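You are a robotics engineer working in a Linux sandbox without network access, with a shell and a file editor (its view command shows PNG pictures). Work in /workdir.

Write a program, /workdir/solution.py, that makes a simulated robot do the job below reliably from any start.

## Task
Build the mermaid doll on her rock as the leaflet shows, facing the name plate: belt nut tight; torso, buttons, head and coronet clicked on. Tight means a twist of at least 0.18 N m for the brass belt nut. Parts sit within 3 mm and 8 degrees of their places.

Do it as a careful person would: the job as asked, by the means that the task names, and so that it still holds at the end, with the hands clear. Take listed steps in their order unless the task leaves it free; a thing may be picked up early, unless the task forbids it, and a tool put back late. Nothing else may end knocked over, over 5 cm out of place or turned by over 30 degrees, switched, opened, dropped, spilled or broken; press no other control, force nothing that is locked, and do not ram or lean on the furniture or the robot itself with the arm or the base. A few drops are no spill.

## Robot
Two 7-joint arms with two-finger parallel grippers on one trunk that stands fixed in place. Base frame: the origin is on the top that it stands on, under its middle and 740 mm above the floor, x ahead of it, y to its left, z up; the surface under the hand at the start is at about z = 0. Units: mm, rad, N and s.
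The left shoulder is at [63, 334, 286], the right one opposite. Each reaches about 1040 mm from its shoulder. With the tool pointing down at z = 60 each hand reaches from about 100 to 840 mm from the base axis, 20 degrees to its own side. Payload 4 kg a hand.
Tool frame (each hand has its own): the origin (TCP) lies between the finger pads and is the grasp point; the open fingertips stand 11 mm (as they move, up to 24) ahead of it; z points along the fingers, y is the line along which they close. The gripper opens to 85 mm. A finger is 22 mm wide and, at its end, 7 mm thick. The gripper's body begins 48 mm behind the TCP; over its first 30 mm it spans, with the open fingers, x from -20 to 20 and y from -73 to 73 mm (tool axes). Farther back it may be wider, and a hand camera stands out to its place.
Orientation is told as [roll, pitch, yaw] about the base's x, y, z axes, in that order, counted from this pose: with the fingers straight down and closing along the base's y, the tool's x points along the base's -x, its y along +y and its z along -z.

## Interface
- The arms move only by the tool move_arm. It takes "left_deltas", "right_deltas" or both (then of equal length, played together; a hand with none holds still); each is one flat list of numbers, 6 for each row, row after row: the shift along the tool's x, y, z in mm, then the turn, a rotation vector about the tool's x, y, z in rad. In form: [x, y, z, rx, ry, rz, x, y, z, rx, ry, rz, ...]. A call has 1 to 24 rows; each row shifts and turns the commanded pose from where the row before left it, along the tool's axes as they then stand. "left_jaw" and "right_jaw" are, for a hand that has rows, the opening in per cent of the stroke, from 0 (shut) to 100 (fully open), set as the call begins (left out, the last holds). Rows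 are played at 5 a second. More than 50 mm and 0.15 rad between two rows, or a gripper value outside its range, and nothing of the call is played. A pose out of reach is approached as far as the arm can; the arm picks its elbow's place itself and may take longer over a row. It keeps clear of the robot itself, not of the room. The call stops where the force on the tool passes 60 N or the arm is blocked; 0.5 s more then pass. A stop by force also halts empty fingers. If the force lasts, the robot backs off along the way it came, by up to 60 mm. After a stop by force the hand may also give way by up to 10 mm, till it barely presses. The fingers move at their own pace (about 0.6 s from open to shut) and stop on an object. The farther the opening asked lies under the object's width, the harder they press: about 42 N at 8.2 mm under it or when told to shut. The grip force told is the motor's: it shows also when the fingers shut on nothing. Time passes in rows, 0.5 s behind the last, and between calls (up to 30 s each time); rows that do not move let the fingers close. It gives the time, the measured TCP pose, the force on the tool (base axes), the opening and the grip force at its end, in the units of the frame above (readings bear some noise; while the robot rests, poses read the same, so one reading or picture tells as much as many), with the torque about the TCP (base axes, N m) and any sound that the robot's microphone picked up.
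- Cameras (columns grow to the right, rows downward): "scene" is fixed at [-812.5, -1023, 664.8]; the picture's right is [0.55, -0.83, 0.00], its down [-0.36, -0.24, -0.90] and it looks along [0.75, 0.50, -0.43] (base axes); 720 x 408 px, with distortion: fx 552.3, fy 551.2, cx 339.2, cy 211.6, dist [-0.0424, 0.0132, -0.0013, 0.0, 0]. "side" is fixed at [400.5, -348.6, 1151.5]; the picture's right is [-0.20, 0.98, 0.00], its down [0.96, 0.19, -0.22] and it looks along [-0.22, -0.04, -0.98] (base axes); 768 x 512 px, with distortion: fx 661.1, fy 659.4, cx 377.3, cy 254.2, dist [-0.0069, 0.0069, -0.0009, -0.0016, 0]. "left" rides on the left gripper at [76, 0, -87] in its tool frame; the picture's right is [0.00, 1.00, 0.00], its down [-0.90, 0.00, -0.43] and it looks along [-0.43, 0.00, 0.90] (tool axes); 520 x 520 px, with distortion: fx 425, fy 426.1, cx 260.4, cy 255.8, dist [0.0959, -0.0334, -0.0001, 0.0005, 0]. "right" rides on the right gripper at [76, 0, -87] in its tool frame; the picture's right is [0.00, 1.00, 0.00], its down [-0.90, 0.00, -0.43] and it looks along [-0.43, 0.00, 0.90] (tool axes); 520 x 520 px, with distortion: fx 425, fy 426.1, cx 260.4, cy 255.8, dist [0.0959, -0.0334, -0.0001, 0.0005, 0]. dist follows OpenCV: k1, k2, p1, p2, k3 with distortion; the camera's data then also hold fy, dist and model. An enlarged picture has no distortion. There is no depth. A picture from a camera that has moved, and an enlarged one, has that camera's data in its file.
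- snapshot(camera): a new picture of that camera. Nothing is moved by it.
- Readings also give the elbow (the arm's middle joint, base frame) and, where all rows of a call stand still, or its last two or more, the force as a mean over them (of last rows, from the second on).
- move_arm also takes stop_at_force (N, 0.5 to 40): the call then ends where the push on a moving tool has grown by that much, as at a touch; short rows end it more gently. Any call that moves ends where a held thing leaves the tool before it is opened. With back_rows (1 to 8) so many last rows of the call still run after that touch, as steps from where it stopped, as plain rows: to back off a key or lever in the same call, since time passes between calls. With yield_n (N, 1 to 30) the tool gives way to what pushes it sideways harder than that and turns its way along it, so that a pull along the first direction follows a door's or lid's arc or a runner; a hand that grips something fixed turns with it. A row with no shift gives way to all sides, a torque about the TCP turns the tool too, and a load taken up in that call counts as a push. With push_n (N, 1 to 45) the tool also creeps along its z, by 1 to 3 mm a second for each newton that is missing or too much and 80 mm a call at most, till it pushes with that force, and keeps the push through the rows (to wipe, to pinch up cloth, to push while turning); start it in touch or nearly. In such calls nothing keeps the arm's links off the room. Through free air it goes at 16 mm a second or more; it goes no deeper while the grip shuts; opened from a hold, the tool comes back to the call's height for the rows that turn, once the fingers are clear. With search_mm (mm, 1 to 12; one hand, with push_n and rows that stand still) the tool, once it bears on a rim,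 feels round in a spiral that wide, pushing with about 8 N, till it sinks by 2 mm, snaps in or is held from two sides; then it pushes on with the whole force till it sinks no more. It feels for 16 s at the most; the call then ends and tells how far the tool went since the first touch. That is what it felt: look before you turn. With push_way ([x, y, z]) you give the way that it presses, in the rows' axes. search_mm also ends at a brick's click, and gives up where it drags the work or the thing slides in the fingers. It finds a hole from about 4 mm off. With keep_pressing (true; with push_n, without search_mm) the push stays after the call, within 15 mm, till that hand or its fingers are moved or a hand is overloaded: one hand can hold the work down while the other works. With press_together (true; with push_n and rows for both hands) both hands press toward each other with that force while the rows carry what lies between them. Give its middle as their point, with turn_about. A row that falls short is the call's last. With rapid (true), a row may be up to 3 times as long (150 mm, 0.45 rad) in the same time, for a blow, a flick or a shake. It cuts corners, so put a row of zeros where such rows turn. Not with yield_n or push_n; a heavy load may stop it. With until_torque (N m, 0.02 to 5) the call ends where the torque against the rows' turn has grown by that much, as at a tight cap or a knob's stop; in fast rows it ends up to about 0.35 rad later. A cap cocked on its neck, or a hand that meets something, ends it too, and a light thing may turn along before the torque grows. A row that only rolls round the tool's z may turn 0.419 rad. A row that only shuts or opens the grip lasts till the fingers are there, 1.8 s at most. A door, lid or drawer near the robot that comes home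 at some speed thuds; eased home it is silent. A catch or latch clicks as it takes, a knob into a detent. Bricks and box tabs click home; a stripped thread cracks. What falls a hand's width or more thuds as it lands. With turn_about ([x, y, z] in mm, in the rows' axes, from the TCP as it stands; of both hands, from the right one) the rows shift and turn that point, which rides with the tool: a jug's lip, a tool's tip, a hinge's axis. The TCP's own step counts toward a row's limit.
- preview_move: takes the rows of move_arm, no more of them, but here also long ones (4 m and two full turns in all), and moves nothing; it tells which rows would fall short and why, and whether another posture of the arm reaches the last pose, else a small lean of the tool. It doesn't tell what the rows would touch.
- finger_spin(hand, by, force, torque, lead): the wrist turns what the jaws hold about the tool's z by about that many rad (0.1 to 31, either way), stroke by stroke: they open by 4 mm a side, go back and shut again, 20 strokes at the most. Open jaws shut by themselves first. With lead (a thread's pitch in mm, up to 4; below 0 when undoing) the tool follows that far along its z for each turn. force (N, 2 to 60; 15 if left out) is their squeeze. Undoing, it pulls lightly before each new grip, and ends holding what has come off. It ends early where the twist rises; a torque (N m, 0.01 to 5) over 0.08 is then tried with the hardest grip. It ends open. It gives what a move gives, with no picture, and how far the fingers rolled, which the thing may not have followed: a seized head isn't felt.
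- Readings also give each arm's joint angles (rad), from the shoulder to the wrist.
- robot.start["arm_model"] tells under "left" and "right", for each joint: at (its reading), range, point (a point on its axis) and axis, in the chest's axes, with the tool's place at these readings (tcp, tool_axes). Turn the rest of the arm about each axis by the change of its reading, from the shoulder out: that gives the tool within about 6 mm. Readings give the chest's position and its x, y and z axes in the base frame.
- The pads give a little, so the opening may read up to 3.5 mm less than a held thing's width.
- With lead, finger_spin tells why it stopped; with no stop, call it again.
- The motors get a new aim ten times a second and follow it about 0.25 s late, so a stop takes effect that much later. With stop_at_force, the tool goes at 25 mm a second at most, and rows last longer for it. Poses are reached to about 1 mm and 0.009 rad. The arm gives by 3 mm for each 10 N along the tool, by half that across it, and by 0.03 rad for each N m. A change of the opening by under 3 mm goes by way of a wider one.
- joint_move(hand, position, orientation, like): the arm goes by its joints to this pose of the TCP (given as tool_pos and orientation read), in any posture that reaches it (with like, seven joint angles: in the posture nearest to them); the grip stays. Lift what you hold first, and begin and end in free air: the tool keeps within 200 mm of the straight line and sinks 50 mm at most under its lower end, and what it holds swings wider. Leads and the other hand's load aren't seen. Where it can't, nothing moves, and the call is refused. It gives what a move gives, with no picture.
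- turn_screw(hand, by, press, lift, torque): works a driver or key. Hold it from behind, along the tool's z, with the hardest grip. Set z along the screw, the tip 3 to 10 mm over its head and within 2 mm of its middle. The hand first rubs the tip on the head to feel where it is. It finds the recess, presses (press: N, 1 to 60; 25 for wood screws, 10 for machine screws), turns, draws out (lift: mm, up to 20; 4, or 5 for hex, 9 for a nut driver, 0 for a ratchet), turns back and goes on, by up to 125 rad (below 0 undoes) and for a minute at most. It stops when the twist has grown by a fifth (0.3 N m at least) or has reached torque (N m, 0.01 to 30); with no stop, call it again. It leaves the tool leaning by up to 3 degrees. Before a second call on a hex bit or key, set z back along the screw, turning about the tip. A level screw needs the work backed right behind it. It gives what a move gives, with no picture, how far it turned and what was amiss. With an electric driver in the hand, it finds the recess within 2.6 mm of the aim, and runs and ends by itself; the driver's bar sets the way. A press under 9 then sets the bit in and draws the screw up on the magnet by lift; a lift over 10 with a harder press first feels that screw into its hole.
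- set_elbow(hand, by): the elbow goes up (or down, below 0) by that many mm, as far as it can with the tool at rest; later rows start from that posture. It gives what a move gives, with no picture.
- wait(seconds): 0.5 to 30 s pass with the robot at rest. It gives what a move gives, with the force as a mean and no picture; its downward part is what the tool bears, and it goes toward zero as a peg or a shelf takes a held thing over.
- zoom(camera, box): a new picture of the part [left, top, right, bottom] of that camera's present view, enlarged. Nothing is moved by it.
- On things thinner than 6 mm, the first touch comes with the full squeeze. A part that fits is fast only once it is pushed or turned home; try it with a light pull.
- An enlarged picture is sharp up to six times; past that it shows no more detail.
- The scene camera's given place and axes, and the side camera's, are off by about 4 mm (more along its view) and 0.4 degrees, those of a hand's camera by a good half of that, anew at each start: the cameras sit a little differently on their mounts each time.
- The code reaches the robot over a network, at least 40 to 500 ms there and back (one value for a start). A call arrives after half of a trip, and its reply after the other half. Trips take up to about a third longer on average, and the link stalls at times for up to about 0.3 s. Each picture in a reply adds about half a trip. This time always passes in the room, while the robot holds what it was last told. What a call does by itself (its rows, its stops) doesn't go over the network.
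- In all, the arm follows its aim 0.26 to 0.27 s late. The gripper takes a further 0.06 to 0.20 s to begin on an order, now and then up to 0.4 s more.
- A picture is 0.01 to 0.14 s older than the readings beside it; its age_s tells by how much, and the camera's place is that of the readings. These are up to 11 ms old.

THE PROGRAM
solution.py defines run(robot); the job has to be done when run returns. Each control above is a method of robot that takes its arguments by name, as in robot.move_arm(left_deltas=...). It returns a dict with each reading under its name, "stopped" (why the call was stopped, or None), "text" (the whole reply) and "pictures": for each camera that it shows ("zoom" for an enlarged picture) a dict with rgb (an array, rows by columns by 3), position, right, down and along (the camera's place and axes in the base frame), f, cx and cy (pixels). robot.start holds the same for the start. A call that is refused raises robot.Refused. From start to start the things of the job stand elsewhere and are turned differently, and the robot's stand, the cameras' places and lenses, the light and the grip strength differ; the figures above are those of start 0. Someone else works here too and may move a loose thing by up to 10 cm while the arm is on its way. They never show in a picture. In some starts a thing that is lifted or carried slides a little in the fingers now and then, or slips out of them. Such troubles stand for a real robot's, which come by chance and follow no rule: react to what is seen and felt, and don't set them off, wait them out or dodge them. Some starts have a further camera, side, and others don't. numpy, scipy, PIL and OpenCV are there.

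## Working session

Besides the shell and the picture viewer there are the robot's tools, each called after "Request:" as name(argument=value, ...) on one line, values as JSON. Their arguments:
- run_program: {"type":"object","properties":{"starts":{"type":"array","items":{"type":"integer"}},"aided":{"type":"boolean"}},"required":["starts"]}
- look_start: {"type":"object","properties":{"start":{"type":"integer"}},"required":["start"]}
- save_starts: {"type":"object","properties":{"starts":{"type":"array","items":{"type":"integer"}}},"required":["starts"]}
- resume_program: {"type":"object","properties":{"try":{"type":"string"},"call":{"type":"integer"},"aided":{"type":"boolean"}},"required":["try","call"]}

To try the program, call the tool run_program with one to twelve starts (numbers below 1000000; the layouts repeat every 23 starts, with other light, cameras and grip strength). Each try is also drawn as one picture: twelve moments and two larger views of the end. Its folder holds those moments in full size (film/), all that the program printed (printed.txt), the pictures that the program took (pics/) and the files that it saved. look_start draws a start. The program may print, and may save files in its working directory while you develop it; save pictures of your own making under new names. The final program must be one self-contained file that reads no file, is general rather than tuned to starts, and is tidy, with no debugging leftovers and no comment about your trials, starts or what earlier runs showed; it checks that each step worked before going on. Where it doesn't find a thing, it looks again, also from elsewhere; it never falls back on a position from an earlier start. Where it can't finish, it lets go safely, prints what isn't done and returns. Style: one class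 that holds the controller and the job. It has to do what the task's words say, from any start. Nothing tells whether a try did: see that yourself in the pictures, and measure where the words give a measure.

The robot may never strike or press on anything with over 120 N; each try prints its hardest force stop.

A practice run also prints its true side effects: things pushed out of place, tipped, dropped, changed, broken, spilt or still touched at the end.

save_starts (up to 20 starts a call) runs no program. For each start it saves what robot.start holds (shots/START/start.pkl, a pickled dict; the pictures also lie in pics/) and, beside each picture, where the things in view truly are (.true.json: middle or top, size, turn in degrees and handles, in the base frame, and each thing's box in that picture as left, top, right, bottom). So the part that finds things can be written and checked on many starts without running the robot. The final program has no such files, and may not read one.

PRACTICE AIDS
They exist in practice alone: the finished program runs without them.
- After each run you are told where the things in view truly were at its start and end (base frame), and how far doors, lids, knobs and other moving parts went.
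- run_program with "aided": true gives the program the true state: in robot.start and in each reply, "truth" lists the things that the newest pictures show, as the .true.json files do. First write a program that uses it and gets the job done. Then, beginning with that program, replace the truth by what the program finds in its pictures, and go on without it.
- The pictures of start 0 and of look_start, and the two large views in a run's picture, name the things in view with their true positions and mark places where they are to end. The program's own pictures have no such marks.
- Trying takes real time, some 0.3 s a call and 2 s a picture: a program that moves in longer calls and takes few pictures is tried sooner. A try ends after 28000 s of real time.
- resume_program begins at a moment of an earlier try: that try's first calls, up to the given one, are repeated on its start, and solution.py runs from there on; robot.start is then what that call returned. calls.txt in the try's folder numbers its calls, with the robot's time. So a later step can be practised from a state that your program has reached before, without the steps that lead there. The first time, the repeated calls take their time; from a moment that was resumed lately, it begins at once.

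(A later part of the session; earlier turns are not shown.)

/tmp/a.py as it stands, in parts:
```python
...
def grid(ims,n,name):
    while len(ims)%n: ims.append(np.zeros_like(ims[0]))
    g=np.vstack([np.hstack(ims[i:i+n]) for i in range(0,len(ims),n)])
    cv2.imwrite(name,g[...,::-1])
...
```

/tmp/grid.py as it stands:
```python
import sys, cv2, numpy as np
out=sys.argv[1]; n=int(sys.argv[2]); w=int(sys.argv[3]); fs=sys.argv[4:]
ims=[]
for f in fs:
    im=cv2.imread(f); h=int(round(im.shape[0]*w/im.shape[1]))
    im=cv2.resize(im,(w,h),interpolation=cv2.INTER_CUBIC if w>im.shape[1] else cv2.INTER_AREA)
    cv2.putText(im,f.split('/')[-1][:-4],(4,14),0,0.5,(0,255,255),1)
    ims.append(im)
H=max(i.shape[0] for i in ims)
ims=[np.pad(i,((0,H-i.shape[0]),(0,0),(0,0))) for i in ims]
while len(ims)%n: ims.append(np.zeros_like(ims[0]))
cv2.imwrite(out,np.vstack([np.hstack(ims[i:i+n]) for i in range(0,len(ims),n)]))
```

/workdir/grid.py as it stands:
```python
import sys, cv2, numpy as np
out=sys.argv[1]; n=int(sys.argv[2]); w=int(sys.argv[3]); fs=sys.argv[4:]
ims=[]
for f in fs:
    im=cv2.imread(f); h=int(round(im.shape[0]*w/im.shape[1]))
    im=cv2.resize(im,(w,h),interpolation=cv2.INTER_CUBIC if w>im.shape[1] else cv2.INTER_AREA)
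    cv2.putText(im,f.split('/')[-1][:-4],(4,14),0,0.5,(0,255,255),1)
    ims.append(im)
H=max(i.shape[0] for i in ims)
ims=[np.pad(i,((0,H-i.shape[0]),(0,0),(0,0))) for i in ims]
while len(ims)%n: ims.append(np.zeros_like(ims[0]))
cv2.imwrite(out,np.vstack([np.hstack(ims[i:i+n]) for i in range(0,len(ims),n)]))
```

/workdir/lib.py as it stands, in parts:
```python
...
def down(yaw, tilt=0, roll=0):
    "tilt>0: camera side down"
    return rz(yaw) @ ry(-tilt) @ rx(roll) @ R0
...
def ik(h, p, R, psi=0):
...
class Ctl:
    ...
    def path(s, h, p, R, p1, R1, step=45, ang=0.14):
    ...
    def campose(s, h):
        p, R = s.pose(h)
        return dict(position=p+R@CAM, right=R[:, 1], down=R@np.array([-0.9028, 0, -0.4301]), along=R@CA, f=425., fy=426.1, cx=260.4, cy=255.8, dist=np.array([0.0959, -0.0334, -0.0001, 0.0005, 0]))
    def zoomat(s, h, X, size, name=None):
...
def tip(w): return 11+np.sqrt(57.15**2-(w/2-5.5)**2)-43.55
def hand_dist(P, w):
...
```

```bash
cd /workdir/runs/009_start1; python3 ../../grid.py /tmp/g.png 5 380 torso_?.png head_?.png wig_?.png rarm_?.png;  python3 ../../grid.py /tmp/g2.png 3 600 above_0.png final_0.png finalb_0.png rodtop_?.png
```

```text
(no output)
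```

View /tmp/g.png

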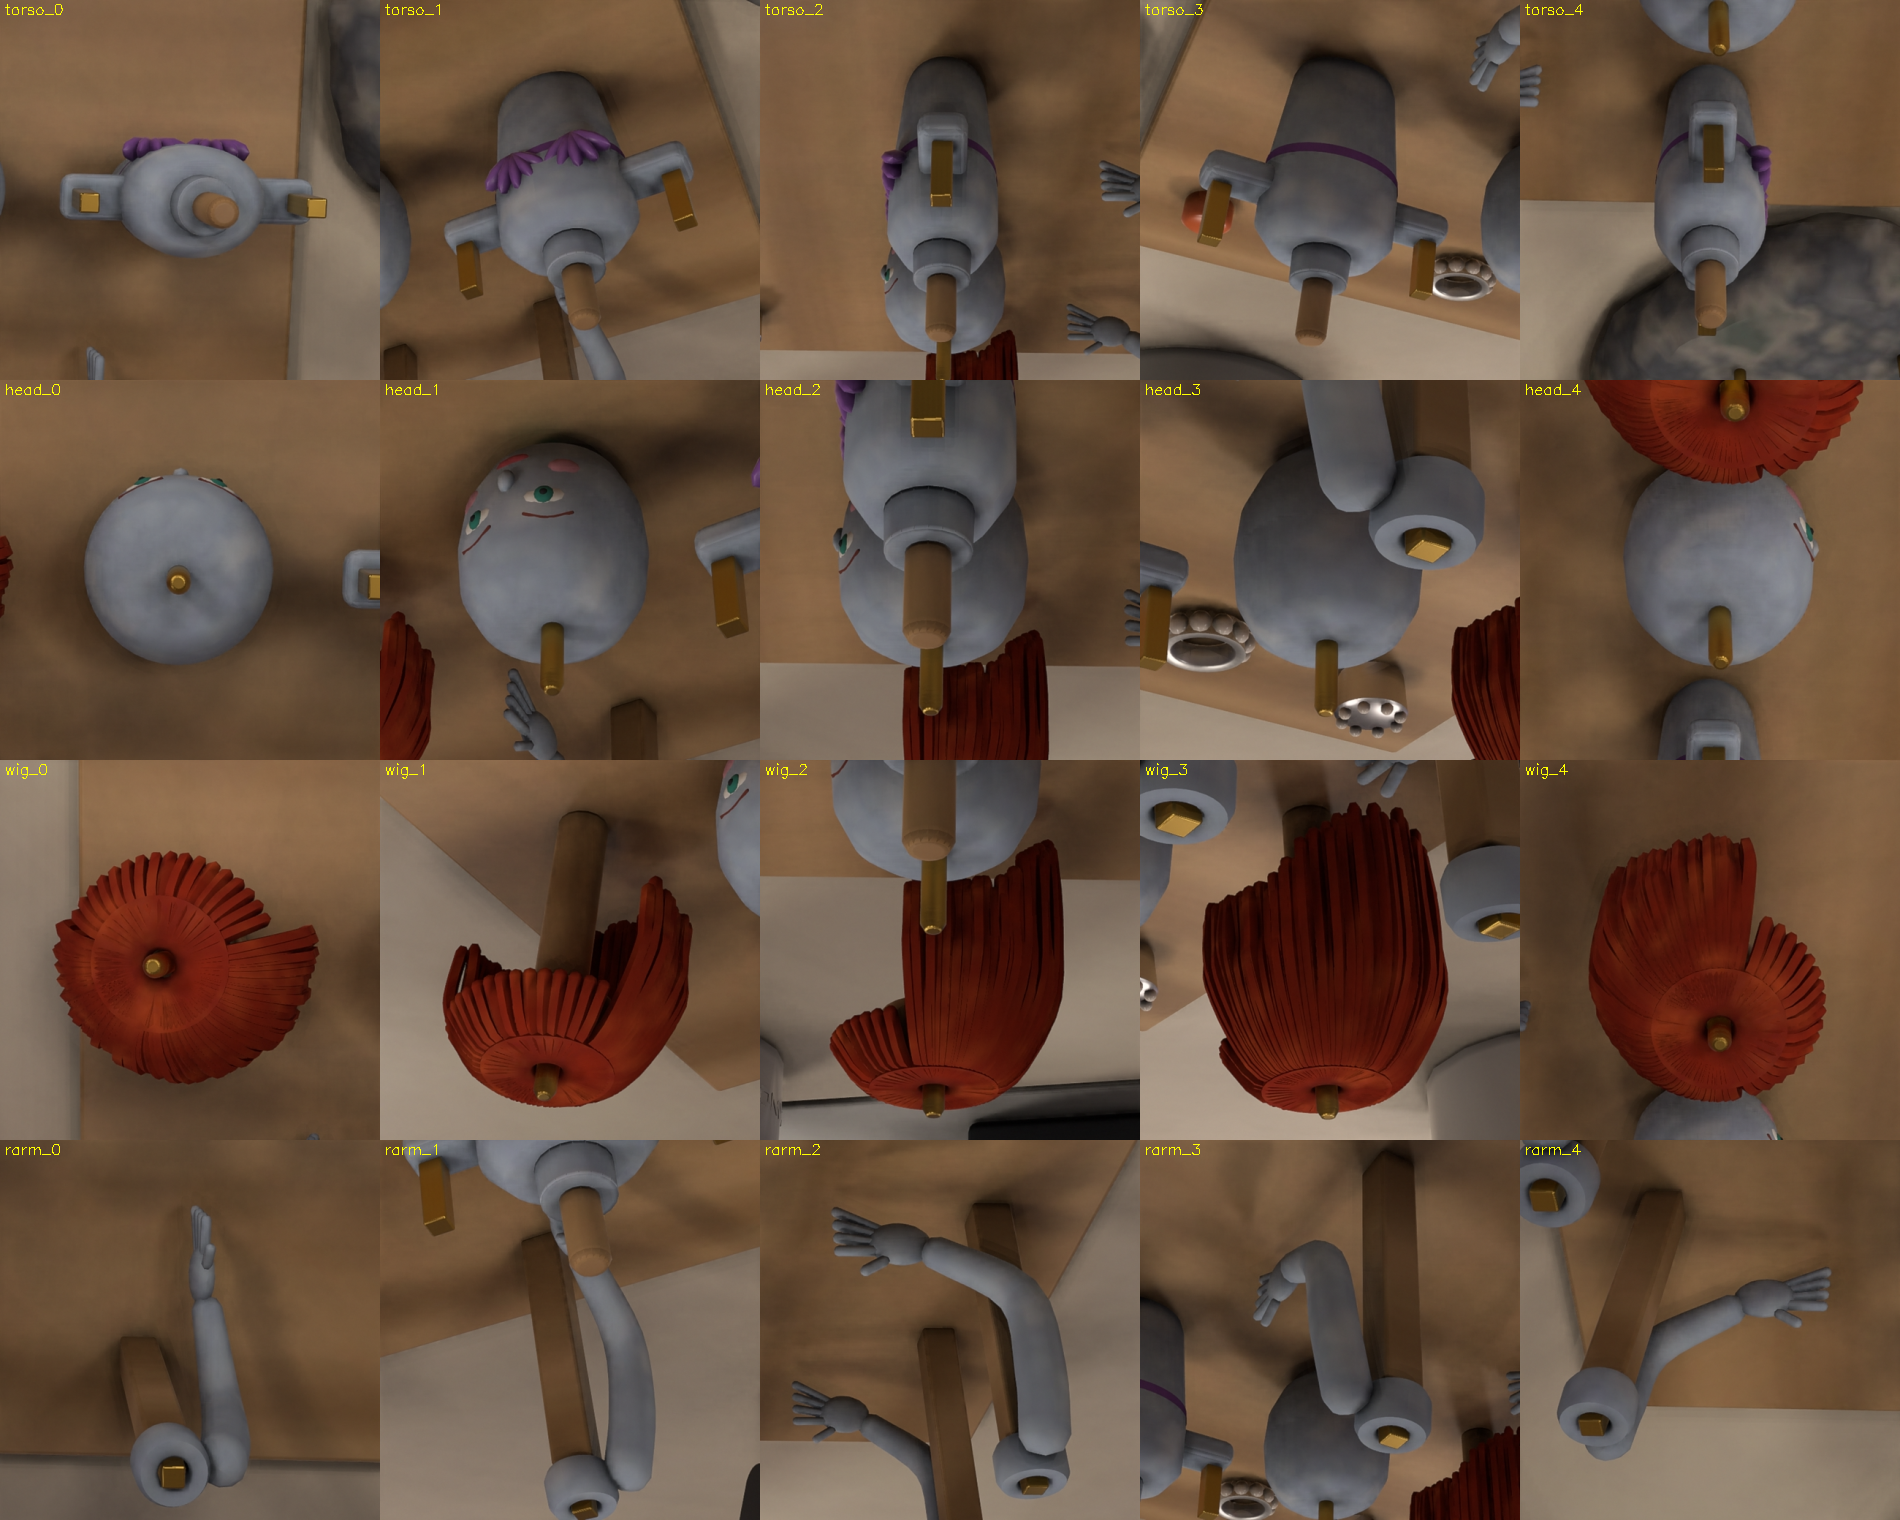

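View /tmp/g2.png

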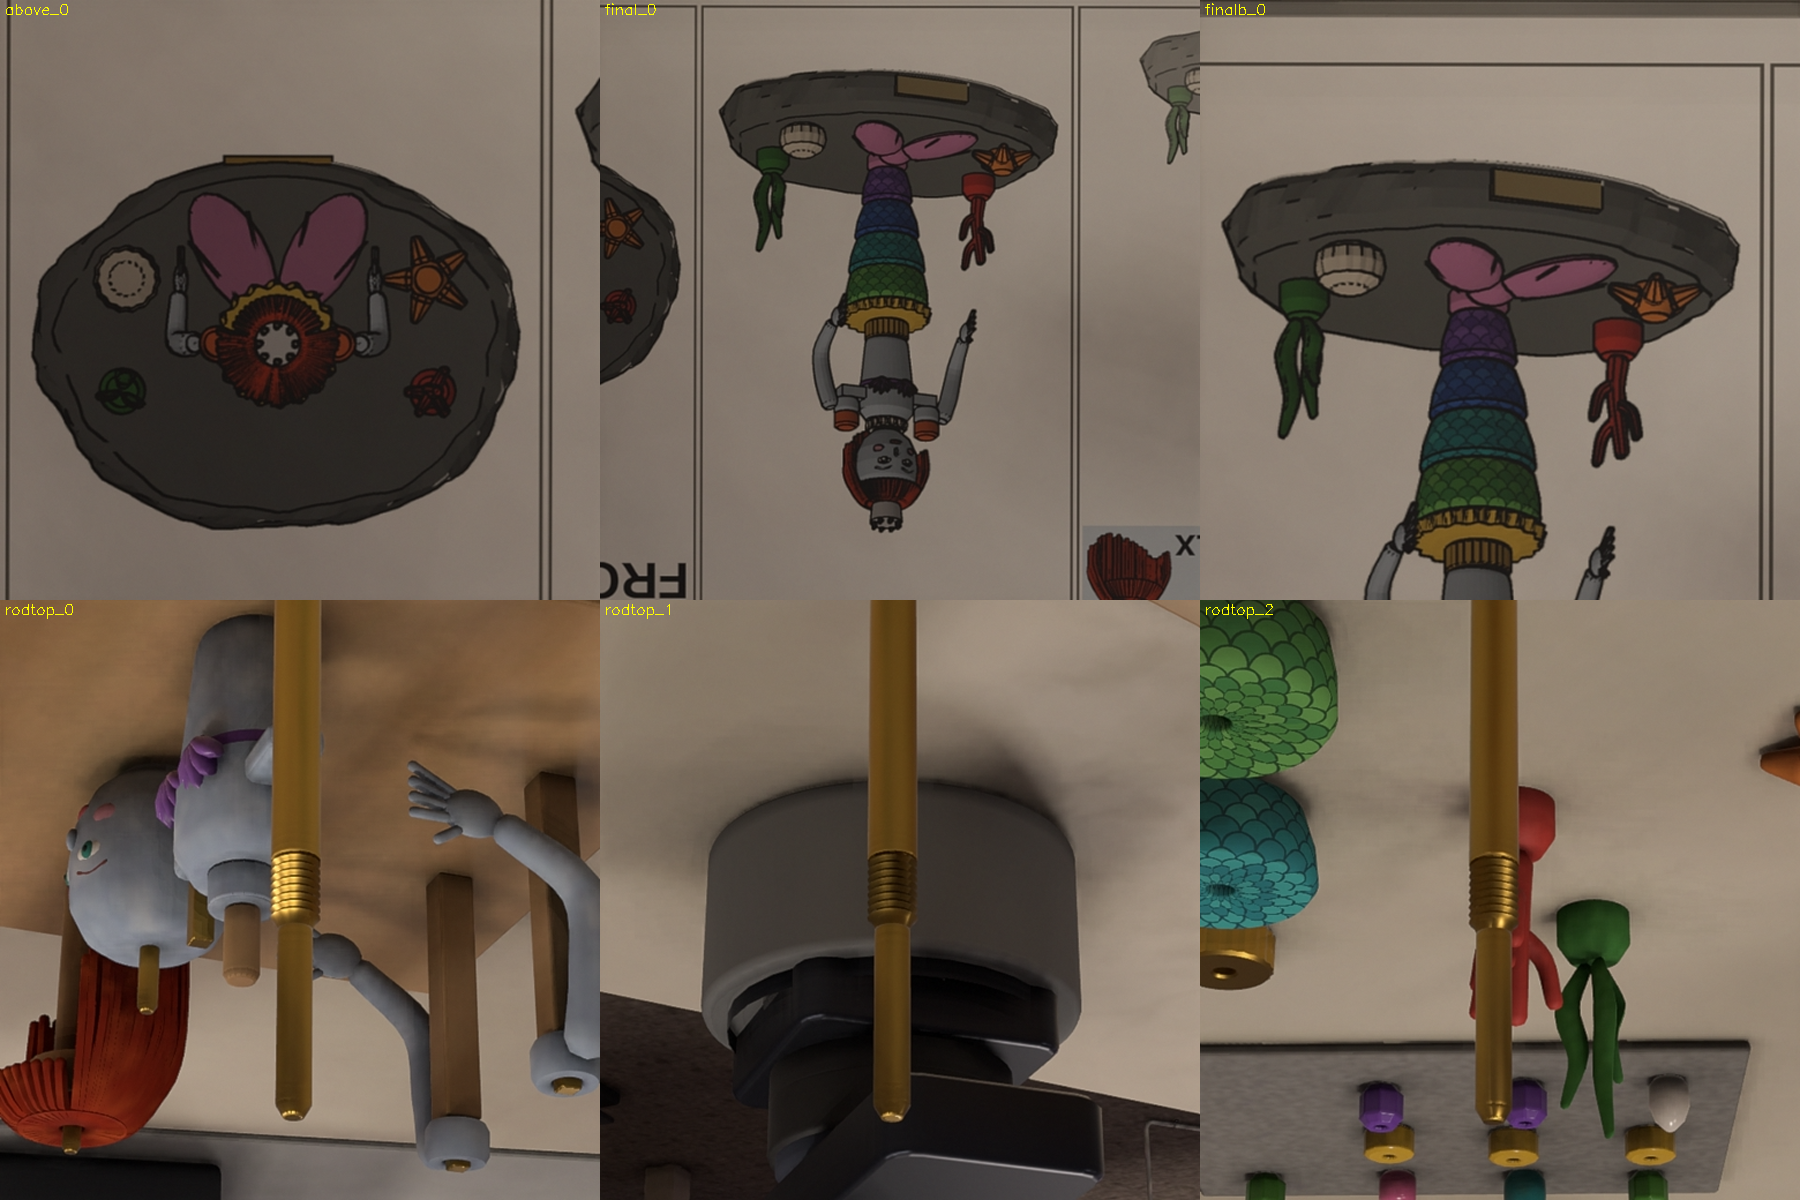

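```bash
cd /workdir
cd runs/009_start1; python3 ../../grid.py /tmp/g.png 6 300 coral_[0-3].png weed_[01].png weed_[23].png star_[01].png nut_[01].png teal_1.png purple_1.png frill_[01].png urchin_1.png fin_[12].png neck_[01].png crown_[01].png butt_1.png green_1.png blue_1.png
```

```text
(no output)
```

View /tmp/g.png

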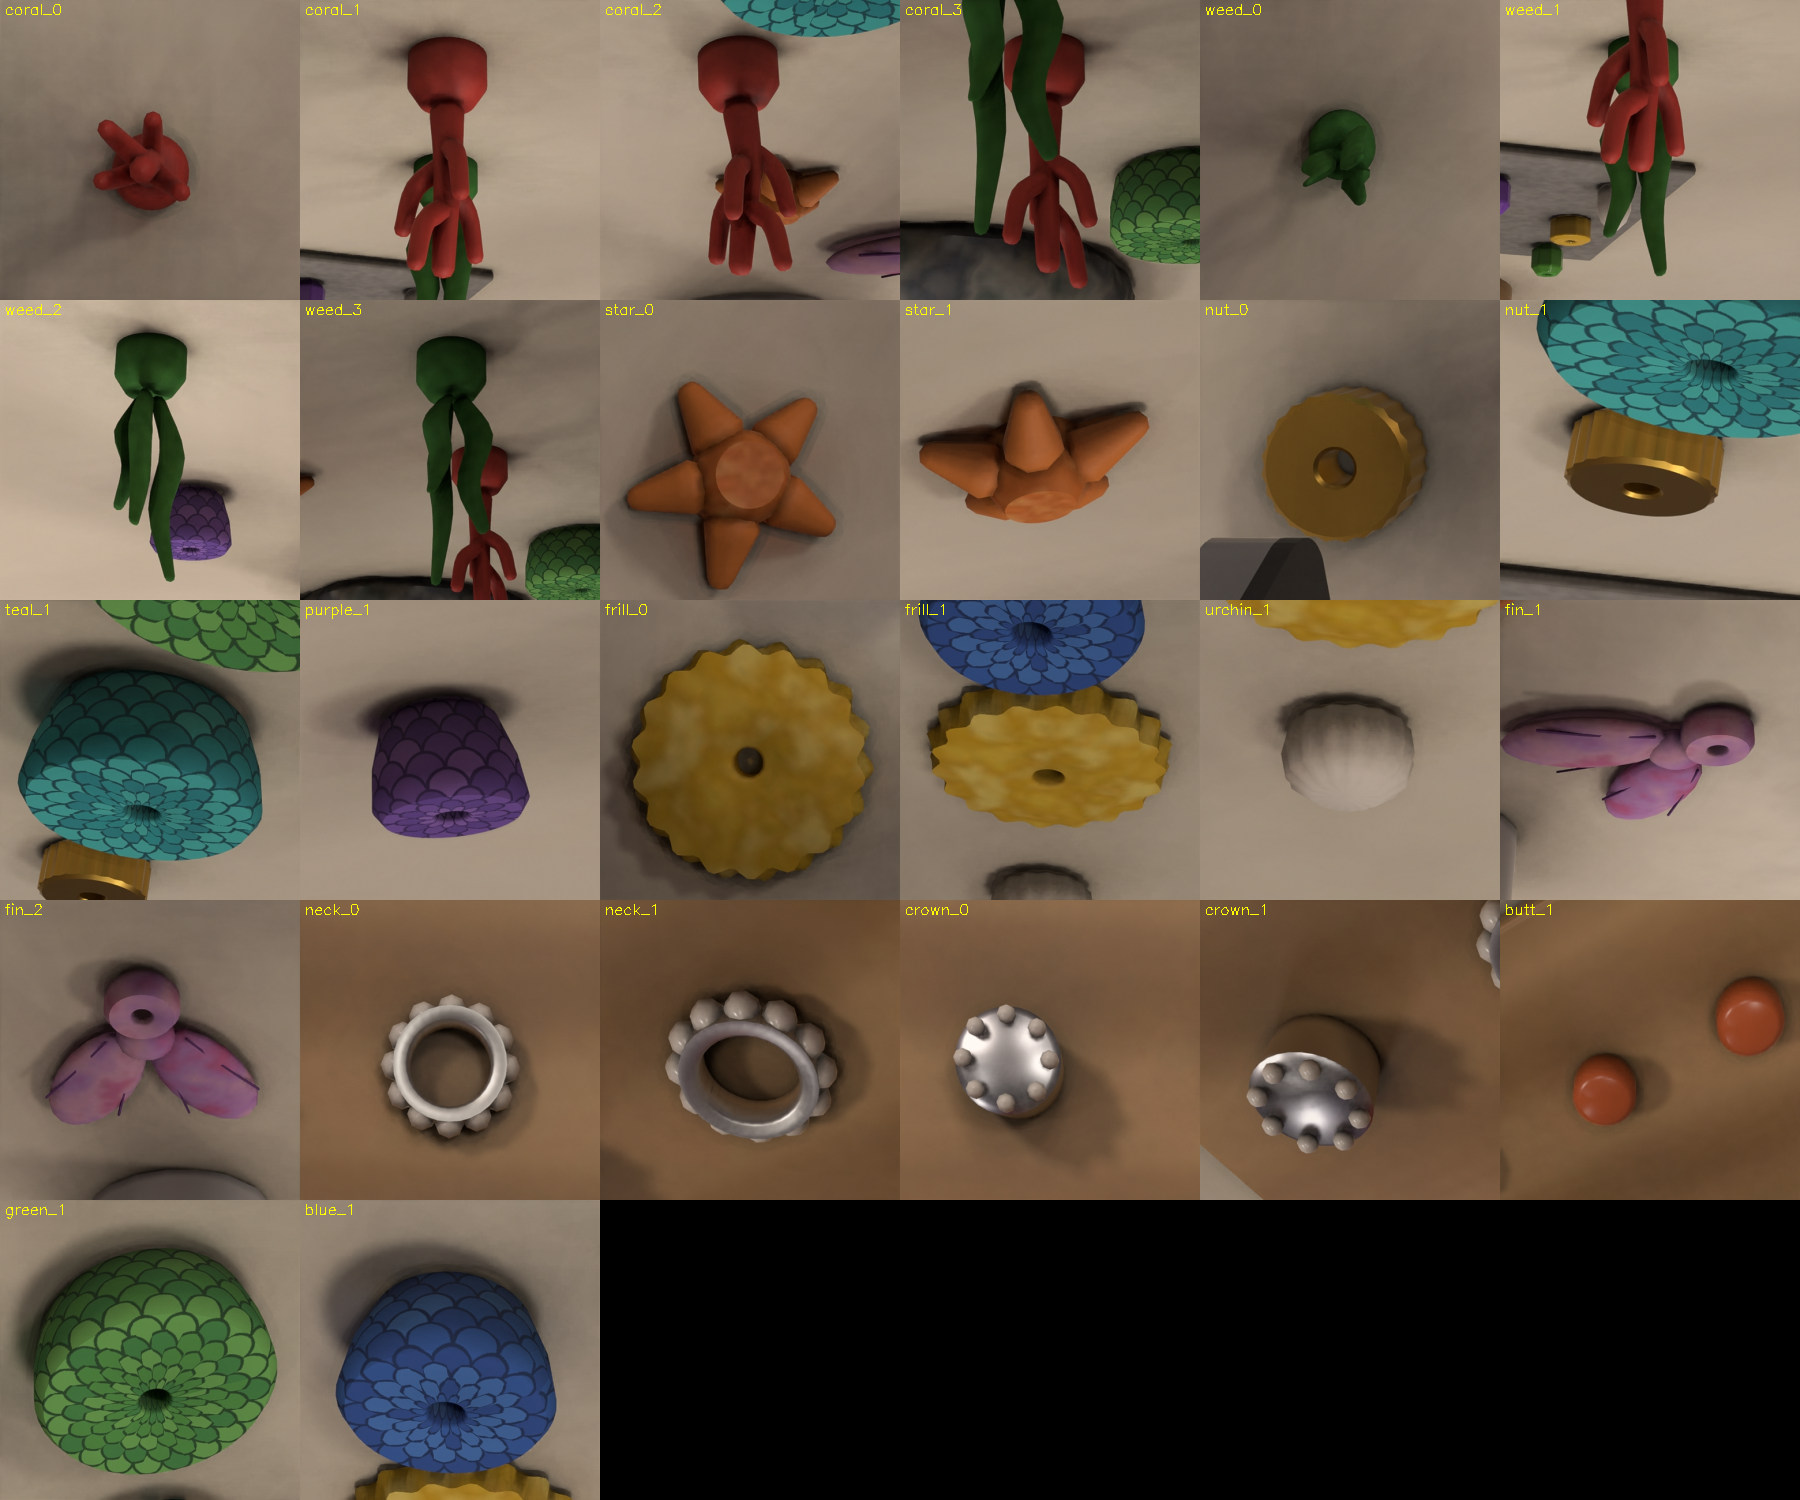

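```bash
mkdir -p /workdir/src; cd /workdir; cat > src/10_geometry.py <<'E'
    # ------------------------------------------------------------------ geometry

    @staticmethod
    def frame(x=0.0, y=0.0, z=0.0, yaw=0.0, pitch=0.0, roll=0.0):
        """A 4 x 4 pose from a place (mm) and turns (degrees)."""
        pose = np.eye(4)
        pose[:3, :3] = Rotation.from_euler("ZYX", [yaw, pitch, roll], degrees=True).as_matrix()
        pose[:3, 3] = x, y, z
        return pose

    @staticmethod
    def twist(step):
        """A 4 x 4 pose from a shift and a rotation vector."""
        pose = np.eye(4)
        pose[:3, :3] = Rotation.from_rotvec(step[3:]).as_matrix()
        pose[:3, 3] = step[:3]
        return pose

    @staticmethod
    def untwist(pose):
        return np.r_[pose[:3, 3], Rotation.from_matrix(pose[:3, :3]).as_rotvec()]

    @staticmethod
    def carry(pose, points):
        return np.asarray(points, float) @ pose[:3, :3].T + pose[:3, 3]

    @staticmethod
    def shifted(pose, by):
        pose = pose.copy()
        pose[:3, 3] += by
        return pose

    @staticmethod
    def yaw_of(pose):
        return float(np.degrees(np.arctan2(pose[1, 0] - pose[0, 1], pose[0, 0] + pose[1, 1])))

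    @staticmethod
    def lean_of(pose):
        return float(np.degrees(np.arccos(np.clip(pose[2, 2], -1, 1))))

    @staticmethod
    def wrap(angle, period=360.0):
        return (angle + period / 2) % period - period / 2

    @classmethod
    def solid(cls, kind, *size):
        """The corner points of the convex pieces that one entry of a shape stands for."""
        if kind == "lathe":
            x, y, depth, profile = size
            radius, height = np.reshape(profile, (-1, 2)).T
            turn = np.linspace(0, 2 * np.pi, 40 if radius.max() > 6 else 16, endpoint=False)
            return [np.stack([x + np.outer(radius, np.cos(turn)), y + depth * np.outer(radius, np.sin(turn)),
                              np.outer(height, turn * 0 + 1)], -1).reshape(-1, 3)]
        if kind == "box":
            return [np.array(list(itertools.product(size[0:2], size[2:4], size[4:6])), float)]
        if kind == "prism":
            rim = np.reshape(size[2], (-1, 2))
            return [np.vstack([np.c_[rim, np.full(len(rim), z)] for z in size[:2]])]
        if kind == "egg":
            return [cls.carry(cls.frame(*size[:3], size[6]), BALL * size[3:6])]
        if kind == "tube":
            balls = [node[:3] + BALL[::3] * node[3] for node in np.reshape(size[0], (-1, 4))]
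            return [np.vstack(pair) for pair in zip(balls, balls[1:])] or balls
        if kind == "round":
            count = size[0]
            return [cls.carry(cls.frame(yaw=360 * k / count), piece)
                    for k in range(count) for piece in cls.solid(*size[1:])]
        return [piece * [side, 1, 1] for side in (1, -1) for piece in cls.solid(*size)]

    @classmethod
    def shape(cls, entries):
        """Convex pieces with their colours, bounding planes and bounding spheres."""
        pieces = []
        for colour, *entry in entries:
            for points in cls.solid(*entry):
                middle = (points.min(0) + points.max(0)) / 2
                pieces.append(dict(colour=colour, points=points, middle=middle,
                                   radius=np.linalg.norm(points - middle, axis=1).max(),
                                   planes=np.unique(ConvexHull(points).equations.round(4), axis=0)))
        return pieces

E
cat > src/20_fit.py <<'E'
    # ------------------------------------------------------------------ fitting shapes to pictures

    def project(self, view, points):
        seen = self.carry(view["inverse"], points)
        return seen[..., :2] / np.maximum(seen[..., 2:], 1.0) * view["f"] + view["centre"]

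    @staticmethod
    def rays(view, pixels):
        """Directions in the base frame, scaled so that their factor is the depth."""
        flat = (np.asarray(pixels, float) - view["centre"]) / view["f"]
        return np.concatenate([flat, np.ones_like(flat[..., :1])], -1) @ view["pose"][:3, :3].T

    def on_level(self, view, pixels, height):
        rays, eye = self.rays(view, pixels), view["pose"][:3, 3]
        return eye + rays * (height - eye[2]) / np.minimum(rays[..., 2:], -1e-3)

    def first_hits(self, view, pixels, things):
        """For each pixel the depth, the thing's number and the colour of what it shows."""
        rays = self.rays(view, pixels)
        depth = np.full(len(rays), np.inf)
        number = np.full(len(rays), -1)
        colour = np.full(len(rays), "", dtype="U12")
        square = (rays ** 2).sum(1)
        for k, (pieces, pose) in enumerate(things):
            eye = (view["pose"][:3, 3] - pose[:3, 3]) @ pose[:3, :3]
            ways = rays @ pose[:3, :3]
            for piece in pieces:
                to = piece["middle"] - eye
                near = np.flatnonzero(to @ to - (ways @ to) ** 2 / square < piece["radius"] ** 2)
                if not len(near):
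                    continue
                planes = piece["planes"]
                slope = ways[near] @ planes[:, :3].T
                cut = -(planes[:, :3] @ eye + planes[:, 3]) / np.where(np.abs(slope) < 1e-9, 1e-9, slope)
                enter = np.where(slope < 0, cut, 0).max(1)
                hit = (enter < np.where(slope < 0, np.inf, cut).min(1)) & (enter < depth[near])
                depth[near[hit]], number[near[hit]], colour[near[hit]] = enter[hit], k, piece["colour"]
        return depth, number, colour

    def outline(self, view, pieces, pose, others=()):
        """Visible outline points of a shape: places on it, pixels, outward normals and colours."""
        scale = view["f"] / max(self.carry(view["inverse"] @ pose, pieces[0]["middle"])[2], 30)
        step = max(2.0, 0.7 * scale)
        found = []
        for k, piece in enumerate(pieces):
            if piece["colour"] not in COLOURS:
                continue
            pixels = self.project(view, self.carry(pose, piece["points"]))
            first = cv2.convexHull(pixels.astype(np.float32), returnPoints=False).ravel()
            second = np.roll(first, -1)
            edge = pixels[second] - pixels[first]
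            length = np.linalg.norm(edge, axis=1) + 1e-9
            ends = np.cumsum(length)
            along = np.arange(step / 2, min(ends[-1], 4000), step)
            i = np.searchsorted(ends, along)
            share = (1 - (ends[i] - along) / length[i])[:, None]
            found.append((piece["points"][first[i]] * (1 - share) + piece["points"][second[i]] * share,
                          edge[i, ::-1] * [1, -1] / length[i, None], np.full(len(i), piece["colour"], dtype="U12"),
                          np.c_[np.full(len(i), k), first[i], second[i], share]))
        points, normals, colours, source = (np.concatenate(column) for column in zip(*found))
        placed = self.carry(pose, points)
        pixels, depth = self.project(view, placed), self.carry(view["inverse"], placed)[:, 2]
        keep = ((pixels > 4) & (pixels < np.array(view["rgb"].shape[1::-1]) - 5)).all(1) & (depth > 20)
        things = [(pieces, pose), *others, *view["hand"]]
        for offset in (0.3, 0.9, -0.3):
            i = np.flatnonzero(keep)
            hit, number, colour = self.first_hits(view, pixels[i] + normals[i] * offset * max(scale, 2.5), things)
            if offset > 0:
                keep[i] = (number < 0) | ((colour != colours[i]) & (hit > depth[i] - 0.5))
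            else:
                keep[i] = (number < 0) | ((number == 0) & (colour == colours[i]))
        return dict(points=points[keep], pixels=pixels[keep], normals=normals[keep], colours=colours[keep],
                    source=source[keep], scale=scale)

    @staticmethod
    def chroma(rgb):
        """Two shade-free colour coordinates; the table is at their origin."""
        red, green, blue = np.moveaxis(rgb, -1, 0)
        return np.stack([red - green, (red + green - 2 * blue) / 3 ** 0.5], -1) / (rgb.sum(-1) + 0.06)[..., None]

    @staticmethod
    def mismatch(chroma, colour):
        """How far colours lie from a named one, in units of its spread."""
        hue, strength, across, along = COLOURS[colour]
        cos, sin = np.cos(np.radians(hue)), np.sin(np.radians(hue))
        return np.hypot((chroma[..., 0] * cos + chroma[..., 1] * sin - strength) / along,
                        (chroma[..., 1] * cos - chroma[..., 0] * sin) / across)

    def edges(self, view, line, reach):
        """Edges across an outline within a reach (mm): their offsets (pixels) and weights."""
        pitch = max(0.5, reach * line["scale"] / 18)
        blur = round(max(0.7, min(0.6 * pitch, 3.0)) * 2) / 2
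        if blur not in view["blurred"]:
            view["blurred"][blur] = cv2.GaussianBlur(view["rgb"], (0, 0), blur)
        side = int(np.ceil(max(2.5, 0.3 * line["scale"]) / pitch))
        offsets = np.arange(-18 - side, 19 + side) * pitch
        grid = (line["pixels"][:, None] + line["normals"][:, None] * offsets[:, None]).astype(np.float32)
        rgb = cv2.remap(view["blurred"][blur], grid[..., 0], grid[..., 1], cv2.INTER_LINEAR,
                        borderMode=cv2.BORDER_REPLICATE)
        slope = np.linalg.norm(np.gradient(rgb, axis=1), axis=-1)
        left, middle, right = (slope[:, side + k:side + k + 37] for k in (-1, 0, 1))
        where = offsets[side:-side] + pitch * np.clip(
            0.5 * (right - left) / np.maximum(2 * middle - left - right, 1e-9), -0.5, 0.5)
        inner, outer = rgb[:, :37], rgb[:, 2 * side:]
        contrast = np.linalg.norm(inner - outer, axis=-1) / (np.linalg.norm(inner + outer, axis=-1) / 2 + 0.15)
        weight = ((middle >= left) & (middle > right)) * contrast ** 2 / (contrast ** 2 + 0.1 ** 2)
        chroma = self.chroma(rgb)
        for colour in set(line["colours"]):
            rows = line["colours"] == colour
            off = self.mismatch(chroma[rows], colour)
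            gain = 1 / (1 + np.exp(np.clip(2.5 - 2.0 * (off[:, 2 * side:] - off[:, :37]), -20, 20)))
            weight[rows] *= (0.15 + 0.85 * gain) / (1 + (off[:, :37] / 3) ** 4)
        return where, weight

    def fit(self, views, pieces, pose, spread, reach=3.0, others=(), axes=None):
        """Move a shape until its outline lies on the edges in the views.

        spread is how far (mm, degrees) it may shift and turn along the axes, which are its own unless given.
        Returns the pose, the share of its outline that found an edge, and the covariance along those axes."""
        axes = pose if axes is None else axes
        body = np.linalg.inv(axes) @ pose
        spread = np.maximum(np.array(spread, float) * np.repeat([1, np.pi / 180], 3), 1e-5)
        prior, state = np.diag(spread ** -2.0), np.zeros(6)
        score, normal = 0.0, prior
        for span in (reach, reach / 2, reach / 4 + 0.3, 0.8, 0.8)[0 if reach > 1.6 else 1:]:
            here = axes @ self.twist(state)
            rows, offsets, weights, noise = [], [], [], []
            for view in views:
                line = self.outline(view, pieces, here @ body, others)
                if len(line["points"]) < 4:
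                    continue
                where, weight = self.edges(view, line, span)
                local = self.carry(body, line["points"])
                seen = self.carry(view["inverse"] @ here, local)
                pull = np.c_[line["normals"], -(line["normals"] * seen[:, :2]).sum(1) / seen[:, 2]]
                pull = (pull * view["f"] / seen[:, 2:] / line["scale"]) @ (view["inverse"] @ here)[:3, :3]
                rows.append(np.c_[pull @ (np.linalg.inv(here) @ axes)[:3, :3], np.cross(local, pull)])
                offsets.append(where / line["scale"])
                weights.append(weight)
                noise.append(np.full(len(where), np.hypot(0.2, 0.5 / line["scale"])))
            if not rows:
                return pose, 0.0, np.linalg.inv(prior)
            rows, offsets, weights, noise = (np.concatenate(a) for a in (rows, offsets, weights, noise))
            step = np.zeros(6)
            for width in np.array([0.6, 0.5, 0.4, 0.3, 0.25, 0.2]) * span:
                sigma = np.maximum(width, noise)
                belief = weights * np.exp(-0.5 * ((offsets - (rows @ step)[:, None]) / sigma[:, None]) ** 2)
                total = belief.sum(1)
                trust = total / (total + 0.25) / sigma ** 2 / 6
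                normal = (rows.T * trust) @ rows + prior
                aim = (belief * offsets).sum(1) / (total + 1e-9)
                step = np.linalg.solve(normal, rows.T @ (trust * aim) - prior @ state)
            state += step
            miss = (offsets - (rows @ step)[:, None]) / (1.5 * noise[:, None])
            score = float((weights * np.exp(-0.5 * miss ** 2)).max(1).sum() / (len(rows) + 5))
        return axes @ self.twist(state) @ body, score, np.linalg.inv(normal)

    def make_view(self, picture, pose, white, hand=()):
        """A picture without distortion and with the table's colour as grey, and its camera."""
        rgb, centre = picture["rgb"], np.array([picture["cx"], picture["cy"]])
        if "dist" in picture:
            given = np.array([[picture["f"], 0, centre[0]], [0, picture["fy"], centre[1]], [0, 0, 1]])
            plain = np.array([[picture["f"], 0, centre[0]], [0, picture["f"], centre[1]], [0, 0, 1]])
            grid = cv2.initUndistortRectifyMap(given, np.array(picture["dist"], float), None, plain,
                                               rgb.shape[1::-1], cv2.CV_32FC1)
            rgb = cv2.remap(rgb, *grid, cv2.INTER_CUBIC, borderMode=cv2.BORDER_REPLICATE)
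        return dict(rgb=(rgb / white).astype(np.float32), f=picture["f"], centre=centre, pose=pose,
                    inverse=np.linalg.inv(pose), hand=list(hand), blurred={})

    @staticmethod
    def camera_pose(picture):
        pose = np.eye(4)
        pose[:3, :3] = Rotation.from_matrix(np.c_[picture["right"], picture["down"], picture["along"]]).as_matrix()
        pose[:3, 3] = picture["position"]
        return pose

E
cat > src/00_head.py <<'E'
"""Builds the mermaid doll on her rock."""
import itertools

import cv2
import numpy as np
from scipy.spatial import ConvexHull
from scipy.spatial.transform import Rotation

_LEVEL = (np.arange(240) + 0.5) / 120 - 1
_TURN = np.arange(240) * np.pi * (3 - 5 ** 0.5)
BALL = 1.01 * np.c_[np.sqrt(1 - _LEVEL ** 2) * np.cos(_TURN), np.sqrt(1 - _LEVEL ** 2) * np.sin(_TURN), _LEVEL]

E
cat > src/02_colours.py <<'E'
COLOURS = {}

E
cat > src/05_class.py <<'E'

class MermaidBuilder:
    """The controller of both arms and the job."""

E
cat > build.py <<'E'
import glob,sys
src=''.join(open(f).read() for f in sorted(glob.glob('/workdir/src/[0-9]*.py')))
open('/workdir/mer.py','w').write(src)
if len(sys.argv)>1: open('/workdir/solution.py','w').write(src)
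E
python3 build.py; cat > /tmp/c.py <<'E'
import sys; sys.path.insert(0,'/workdir')
from lib import *
from mer import *
M=MermaidBuilder
L=lambda n:pickle.load(open(f'runs/009_start1/{n}.pkl','rb'))
def med(n,u,v,r=6,s=300):
    im=L(n)['rgb']; k=520/s; u=int(u*k);v=int(v*k); return np.median(im[v-r:v+r,u-r:u+r].reshape(-1,3),0)
for n in ('coral_0','coral_1','coral_2','weed_2','star_0','nut_0','purple_1','urchin_1','fin_1','frill_0'): w=med(n,280,20); print(n,w,w/w[1])
W=np.array([150,135,118.])
for k,a in dict(coral=('coral_1',148,70),coral2=('coral_0',145,165),weed=('weed_2',150,60),star=('star_0',100,190),star2=('star_0',152,175),nut=('nut_0',100,170),nut1=('nut_1',100,135),nut2=('nut_1',100,180),teal=('teal_1',150,120),teal2=('teal_1',200,220),purple=('purple_1',150,150),purple2=('purple_1',120,215),frill=('frill_0',100,160),urchin=('urchin_1',148,180),urchin2=('urchin_1',148,120),fin=('fin_1',80,135),fin2=('fin_1',220,120),green=('green_1',150,100),green2=('green_1',100,200),blue=('blue_1',150,120),blue2=('blue_1',200,220),butt=('butt_1',105,190),wood=('butt_1',60,60),wood2=('neck_0',50,50),silver=('crown_0',105,160),skin=('head_0',120,180,6,380),skin2=('head_3',150,180,6,380),wig=('wig_0',150,280,6,380),wig2=('wig_3',180,180,6,380),rod=('rodtop_1',293,150,6,600),dowel=('torso_2',180,300,6,380),bra=('torso_1',200,145,4,380),peg=('torso_1',298,195,4,380),rock=('rock_0',100,130,30)).items():
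    c=med(*a)/W; ch=M.chroma(c); print(k,c.round(2),'hue %.0f sat %.2f'%(np.degrees(np.arctan2(ch[1],ch[0])),np.hypot(*ch)),end=' | ')
E
python3 /tmp/c.py
```

```text
coral_0 [141. 124. 109.] [1.14 1.   0.88]
coral_1 [165. 149. 128.] [1.11 1.   0.86]
coral_2 [ 56. 127. 120.] [0.44 1.   0.94]
weed_2 [189. 170. 148.] [1.11 1.   0.87]
star_0 [122.5 107.   93. ] [1.14 1.   0.87]
nut_0 [109.  96.  85.] [1.14 1.   0.89]
purple_1 [146. 130. 113.] [1.12 1.   0.87]
urchin_1 [152. 136. 117.] [1.12 1.   0.86]
fin_1 [154. 137. 119.] [1.12 1.   0.87]
frill_0 [124. 112. 101.] [1.11 1.   0.9 ]
coral [0.69 0.26 0.24] hue 32 sat 0.41 | coral2 [0.83 0.31 0.31] hue 31 sat 0.40 | weed [0.18 0.35 0.14] hue 141 sat 0.30 | star [0.61 0.36 0.19] hue 54 sat 0.35 | star2 [0.91 0.59 0.37] hue 53 sat 0.28 | nut [0.62 0.48 0.2 ] hue 71 sat 0.31 | nut1 [0.72 0.56 0.22] hue 72 sat 0.33 | nut2 [0.46 0.36 0.23] hue 65 sat 0.21 | teal [0.15 0.4  0.41] hue -149 sat 0.29 | teal2 [0.27 0.73 0.85] hue -139 sat 0.32 | purple [0.31 0.22 0.44] hue -65 sat 0.21 | purple2 [0.56 0.43 0.94] hue -76 sat 0.27 | frill [0.72 0.61 0.24] hue 77 sat 0.31 | urchin [1.13 1.15 1.19] hue -106 sat 0.02 | urchin2 [0.53 0.5  0.46] hue 64 sat 0.04 | fin [0.61 0.45 0.66] hue -43 sat 0.12 | fin2 [0.53 0.36 0.47] hue -8 sat 0.13 | green [0.48 0.74 0.45] hue 145 sat 0.19 | green2 [0.62 1.01 0.58] hue 146 sat 0.21 | blue [0.23 0.35 0.67] hue -105 sat 0.34 | blue2 [0.39 0.65 1.14] hue -110 sat 0.34 | butt [0.91 0.46 0.29] hue 46 sat 0.37 | wood [0.84 0.7  0.53] hue 62 sat 0.14 | wood2 [0.77 0.64 0.53] hue 57 sat 0.12 | silver [0.89 0.93 1.03] hue -104 sat 0.05 | skin [0.77 0.86 1.04] hue -109 sat 0.10 | skin2 [0.45 0.5  0.59] hue -107 sat 0.09 | wig [0.65 0.19 0.1 ] hue 38 sat 0.59 | wig2 [0.37 0.07 0.03] hue 36 sat 0.69 | rod [0.61 0.47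 0.18] hue 72 sat 0.33 | dowel [0.58 0.47 0.35] hue 61 sat 0.16 | bra [0.51 0.33 0.69] hue -60 sat 0.23 | peg [0.63 0.43 0.12] hue 67 sat 0.42 | rock [0.51 0.53 0.58] hue -110 sat 0.05 | 
```

```bash
cd /workdir; cat > src/02_colours.py <<'E'
# Hue (degrees) and strength against the table's colour, and the spreads across and along the hue.
COLOURS = {
    "red": (32, 0.41, 0.04, 0.08), "weed": (141, 0.30, 0.04, 0.07), "orange": (53, 0.33, 0.03, 0.06),
    "brass": (70, 0.31, 0.03, 0.07), "teal": (-143, 0.30, 0.05, 0.06), "purple": (-70, 0.24, 0.045, 0.055),
    "yellow": (77, 0.32, 0.03, 0.06), "white": (-106, 0.0, 0.02, 0.03), "pink": (-27, 0.14, 0.05, 0.035),
    "green": (146, 0.21, 0.035, 0.045), "blue": (-108, 0.34, 0.045, 0.07), "button": (46, 0.37, 0.03, 0.06),
    "wood": (60, 0.14, 0.02, 0.03), "silver": (-104, 0.02, 0.025, 0.04), "skin": (-108, 0.095, 0.025, 0.03),
    "yarn": (37, 0.60, 0.05, 0.11), "stone": (-110, 0.04, 0.03, 0.04), "dark": (-110, 0.05, 0.08, 0.1),
}

E
python3 - <<'E'
s=open('src/10_geometry.py').read()
s=s.replace('''        if kind == "box":''','''        if kind == "arc":
            first, last, count, profile = size
            radius, height = np.reshape(profile, (-1, 2)).T
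            turns = np.radians(np.linspace(first, last, count + 1))
            return [np.stack([np.outer(radius, np.cos(turn)), np.outer(radius, np.sin(turn)),
                              np.outer(height, turn * 0 + 1)], -1).reshape(-1, 3)
                    for turn in np.linspace(turns[:-1], turns[1:], 4).T]
        if kind == "box":''')
open('src/10_geometry.py','w').write(s)
E
python3 build.py; cat > dev.py <<'E'
import sys; sys.path.insert(0,'/workdir')
from lib import *
import mer
from mer import *
M=MermaidBuilder.__new__(MermaidBuilder)
HE=np.array([1.2,-4.0,-1.2,-2.2e-3,-0.5e-3,-2.5e-3]); W=np.array([150,135,118.])
def sview(n,run='009_start1',he=HE):
    d=pickle.load(open(f'/workdir/runs/{run}/{n}.pkl','rb')); v=M.make_view(d,M.camera_pose(d)@M.twist(he),W); v['raw']=d['rgb']; v['given']=M.camera_pose(d); v['name']=n; return v
def overlay(v,things,size=400,others=(),crop=None):
    im=np.clip(v['rgb']*170,0,255).astype(np.uint8)[...,::-1].copy(); o=np.zeros(2)
    if crop is not None:
        c,r=crop; o=c-r; k=size/(2*r); im=cv2.warpAffine(im,np.array([[k,0,-k*o[0]],[0,k,-k*o[1]]]),(size,size),flags=cv2.INTER_CUBIC)
    else: k=size/im.shape[1]; im=cv2.resize(im,None,fx=k,fy=k,interpolation=cv2.INTER_AREA); o=o+0.5/k-0.5
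    for i,(p,T) in enumerate(things):
        for u in M.outline(v,p,T,[t for j,t in enumerate(things) if j!=i]+list(others))['pixels']:
            cv2.circle(im,tuple(np.round((u-o)*k*16).astype(int)),12,(0,255,0),-1,cv2.LINE_AA,4)
    cv2.putText(im,v.get('name',''),(3,12),0,0.45,(0,255,255),1)
    return im
def sheet(ims,n,out='/tmp/g.png'):
    ims=list(ims)
    while len(ims)%n: ims.append(np.zeros_like(ims[0]))
    cv2.imwrite(out,np.vstack([np.hstack(ims[i:i+n]) for i in range(0,len(ims),n)]))
E
cat > /tmp/carve.py <<'E'
from dev import *
ims=[]
for name,n,T,col,ext in (('coral',5,M.frame(320,357,0,-99),['red','weed'],(-20,20,-20,20,0,75)),('weed',5,M.frame(308,428,0,-134),['weed','red'],(-20,20,-20,20,0,75)),('rarm',5,M.frame(325,-118,15,-111),['skin'],(-20,20,-30,30,0,75))):
    g=np.stack(np.meshgrid(*[np.arange(ext[2*i],ext[2*i+1],0.5) for i in range(3)],indexing='ij'),-1); ok=np.zeros(g.shape[:3])
    for i in range(n):
        v=sview(f'{name}_{i}'); ch=M.chroma(cv2.GaussianBlur(v['rgb'],(0,0),1.5)); m=np.min([M.mismatch(ch,c) for c in col],0)<2.6
        m=cv2.dilate(m.astype(np.uint8),np.ones((5,5)))
        uv=np.round(M.project(v,M.carry(T,g))).astype(int); ins=((uv>=0)&(uv<520)).all(-1); uv=np.clip(uv,0,519)
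        ok+=(m[uv[...,1],uv[...,0]]==0)&ins
    ok=ok<(2 if name=='rarm' else 1)
    for ax,(a,b) in ((1,(0,2)),(0,(1,2))):
        other=g[...,ax]; d=np.where(ok,other,np.nan); import warnings; warnings.simplefilter('ignore'); d=np.nanmean(d,ax)
        im=cv2.applyColorMap(np.clip(np.nan_to_num(d)*8+128,0,255).astype(np.uint8),cv2.COLORMAP_JET); im[np.isnan(d)]=255
        im=cv2.resize(im.transpose(1,0,2)[::-1],None,fx=3,fy=3,interpolation=0)
        for x in range(ext[2*a],ext[2*a+1],10): u=(x-ext[2*a])*6; cv2.line(im,(u,0),(u,450),(150,150,150)); cv2.putText(im,'xy'[a]+str(x),(u+1,12),0,0.4,(0,0,0))
        for z in range(0,75,10): cv2.line(im,(0,450-z*6),(400,450-z*6),(150,150,150)); cv2.putText(im,str(z),(1,448-z*6),0,0.4,(0,0,0))
        ims.append(im)
cv2.imwrite('/tmp/g.png',np.hstack(ims))
E
PYTHONPATH=/workdir python3 /tmp/carve.py
```

```text
Traceback (most recent call last):
  File "/tmp/carve.py", line 1, in <module>
    from dev import *
  File "/workdir/dev.py", line 2, in <module>
    from lib import *
  File "/workdir/lib.py", line 1, in <module>
    import numpy as np, cv2, json, time, pickle, os
ModuleNotFoundError: No module named 'cv2'
```

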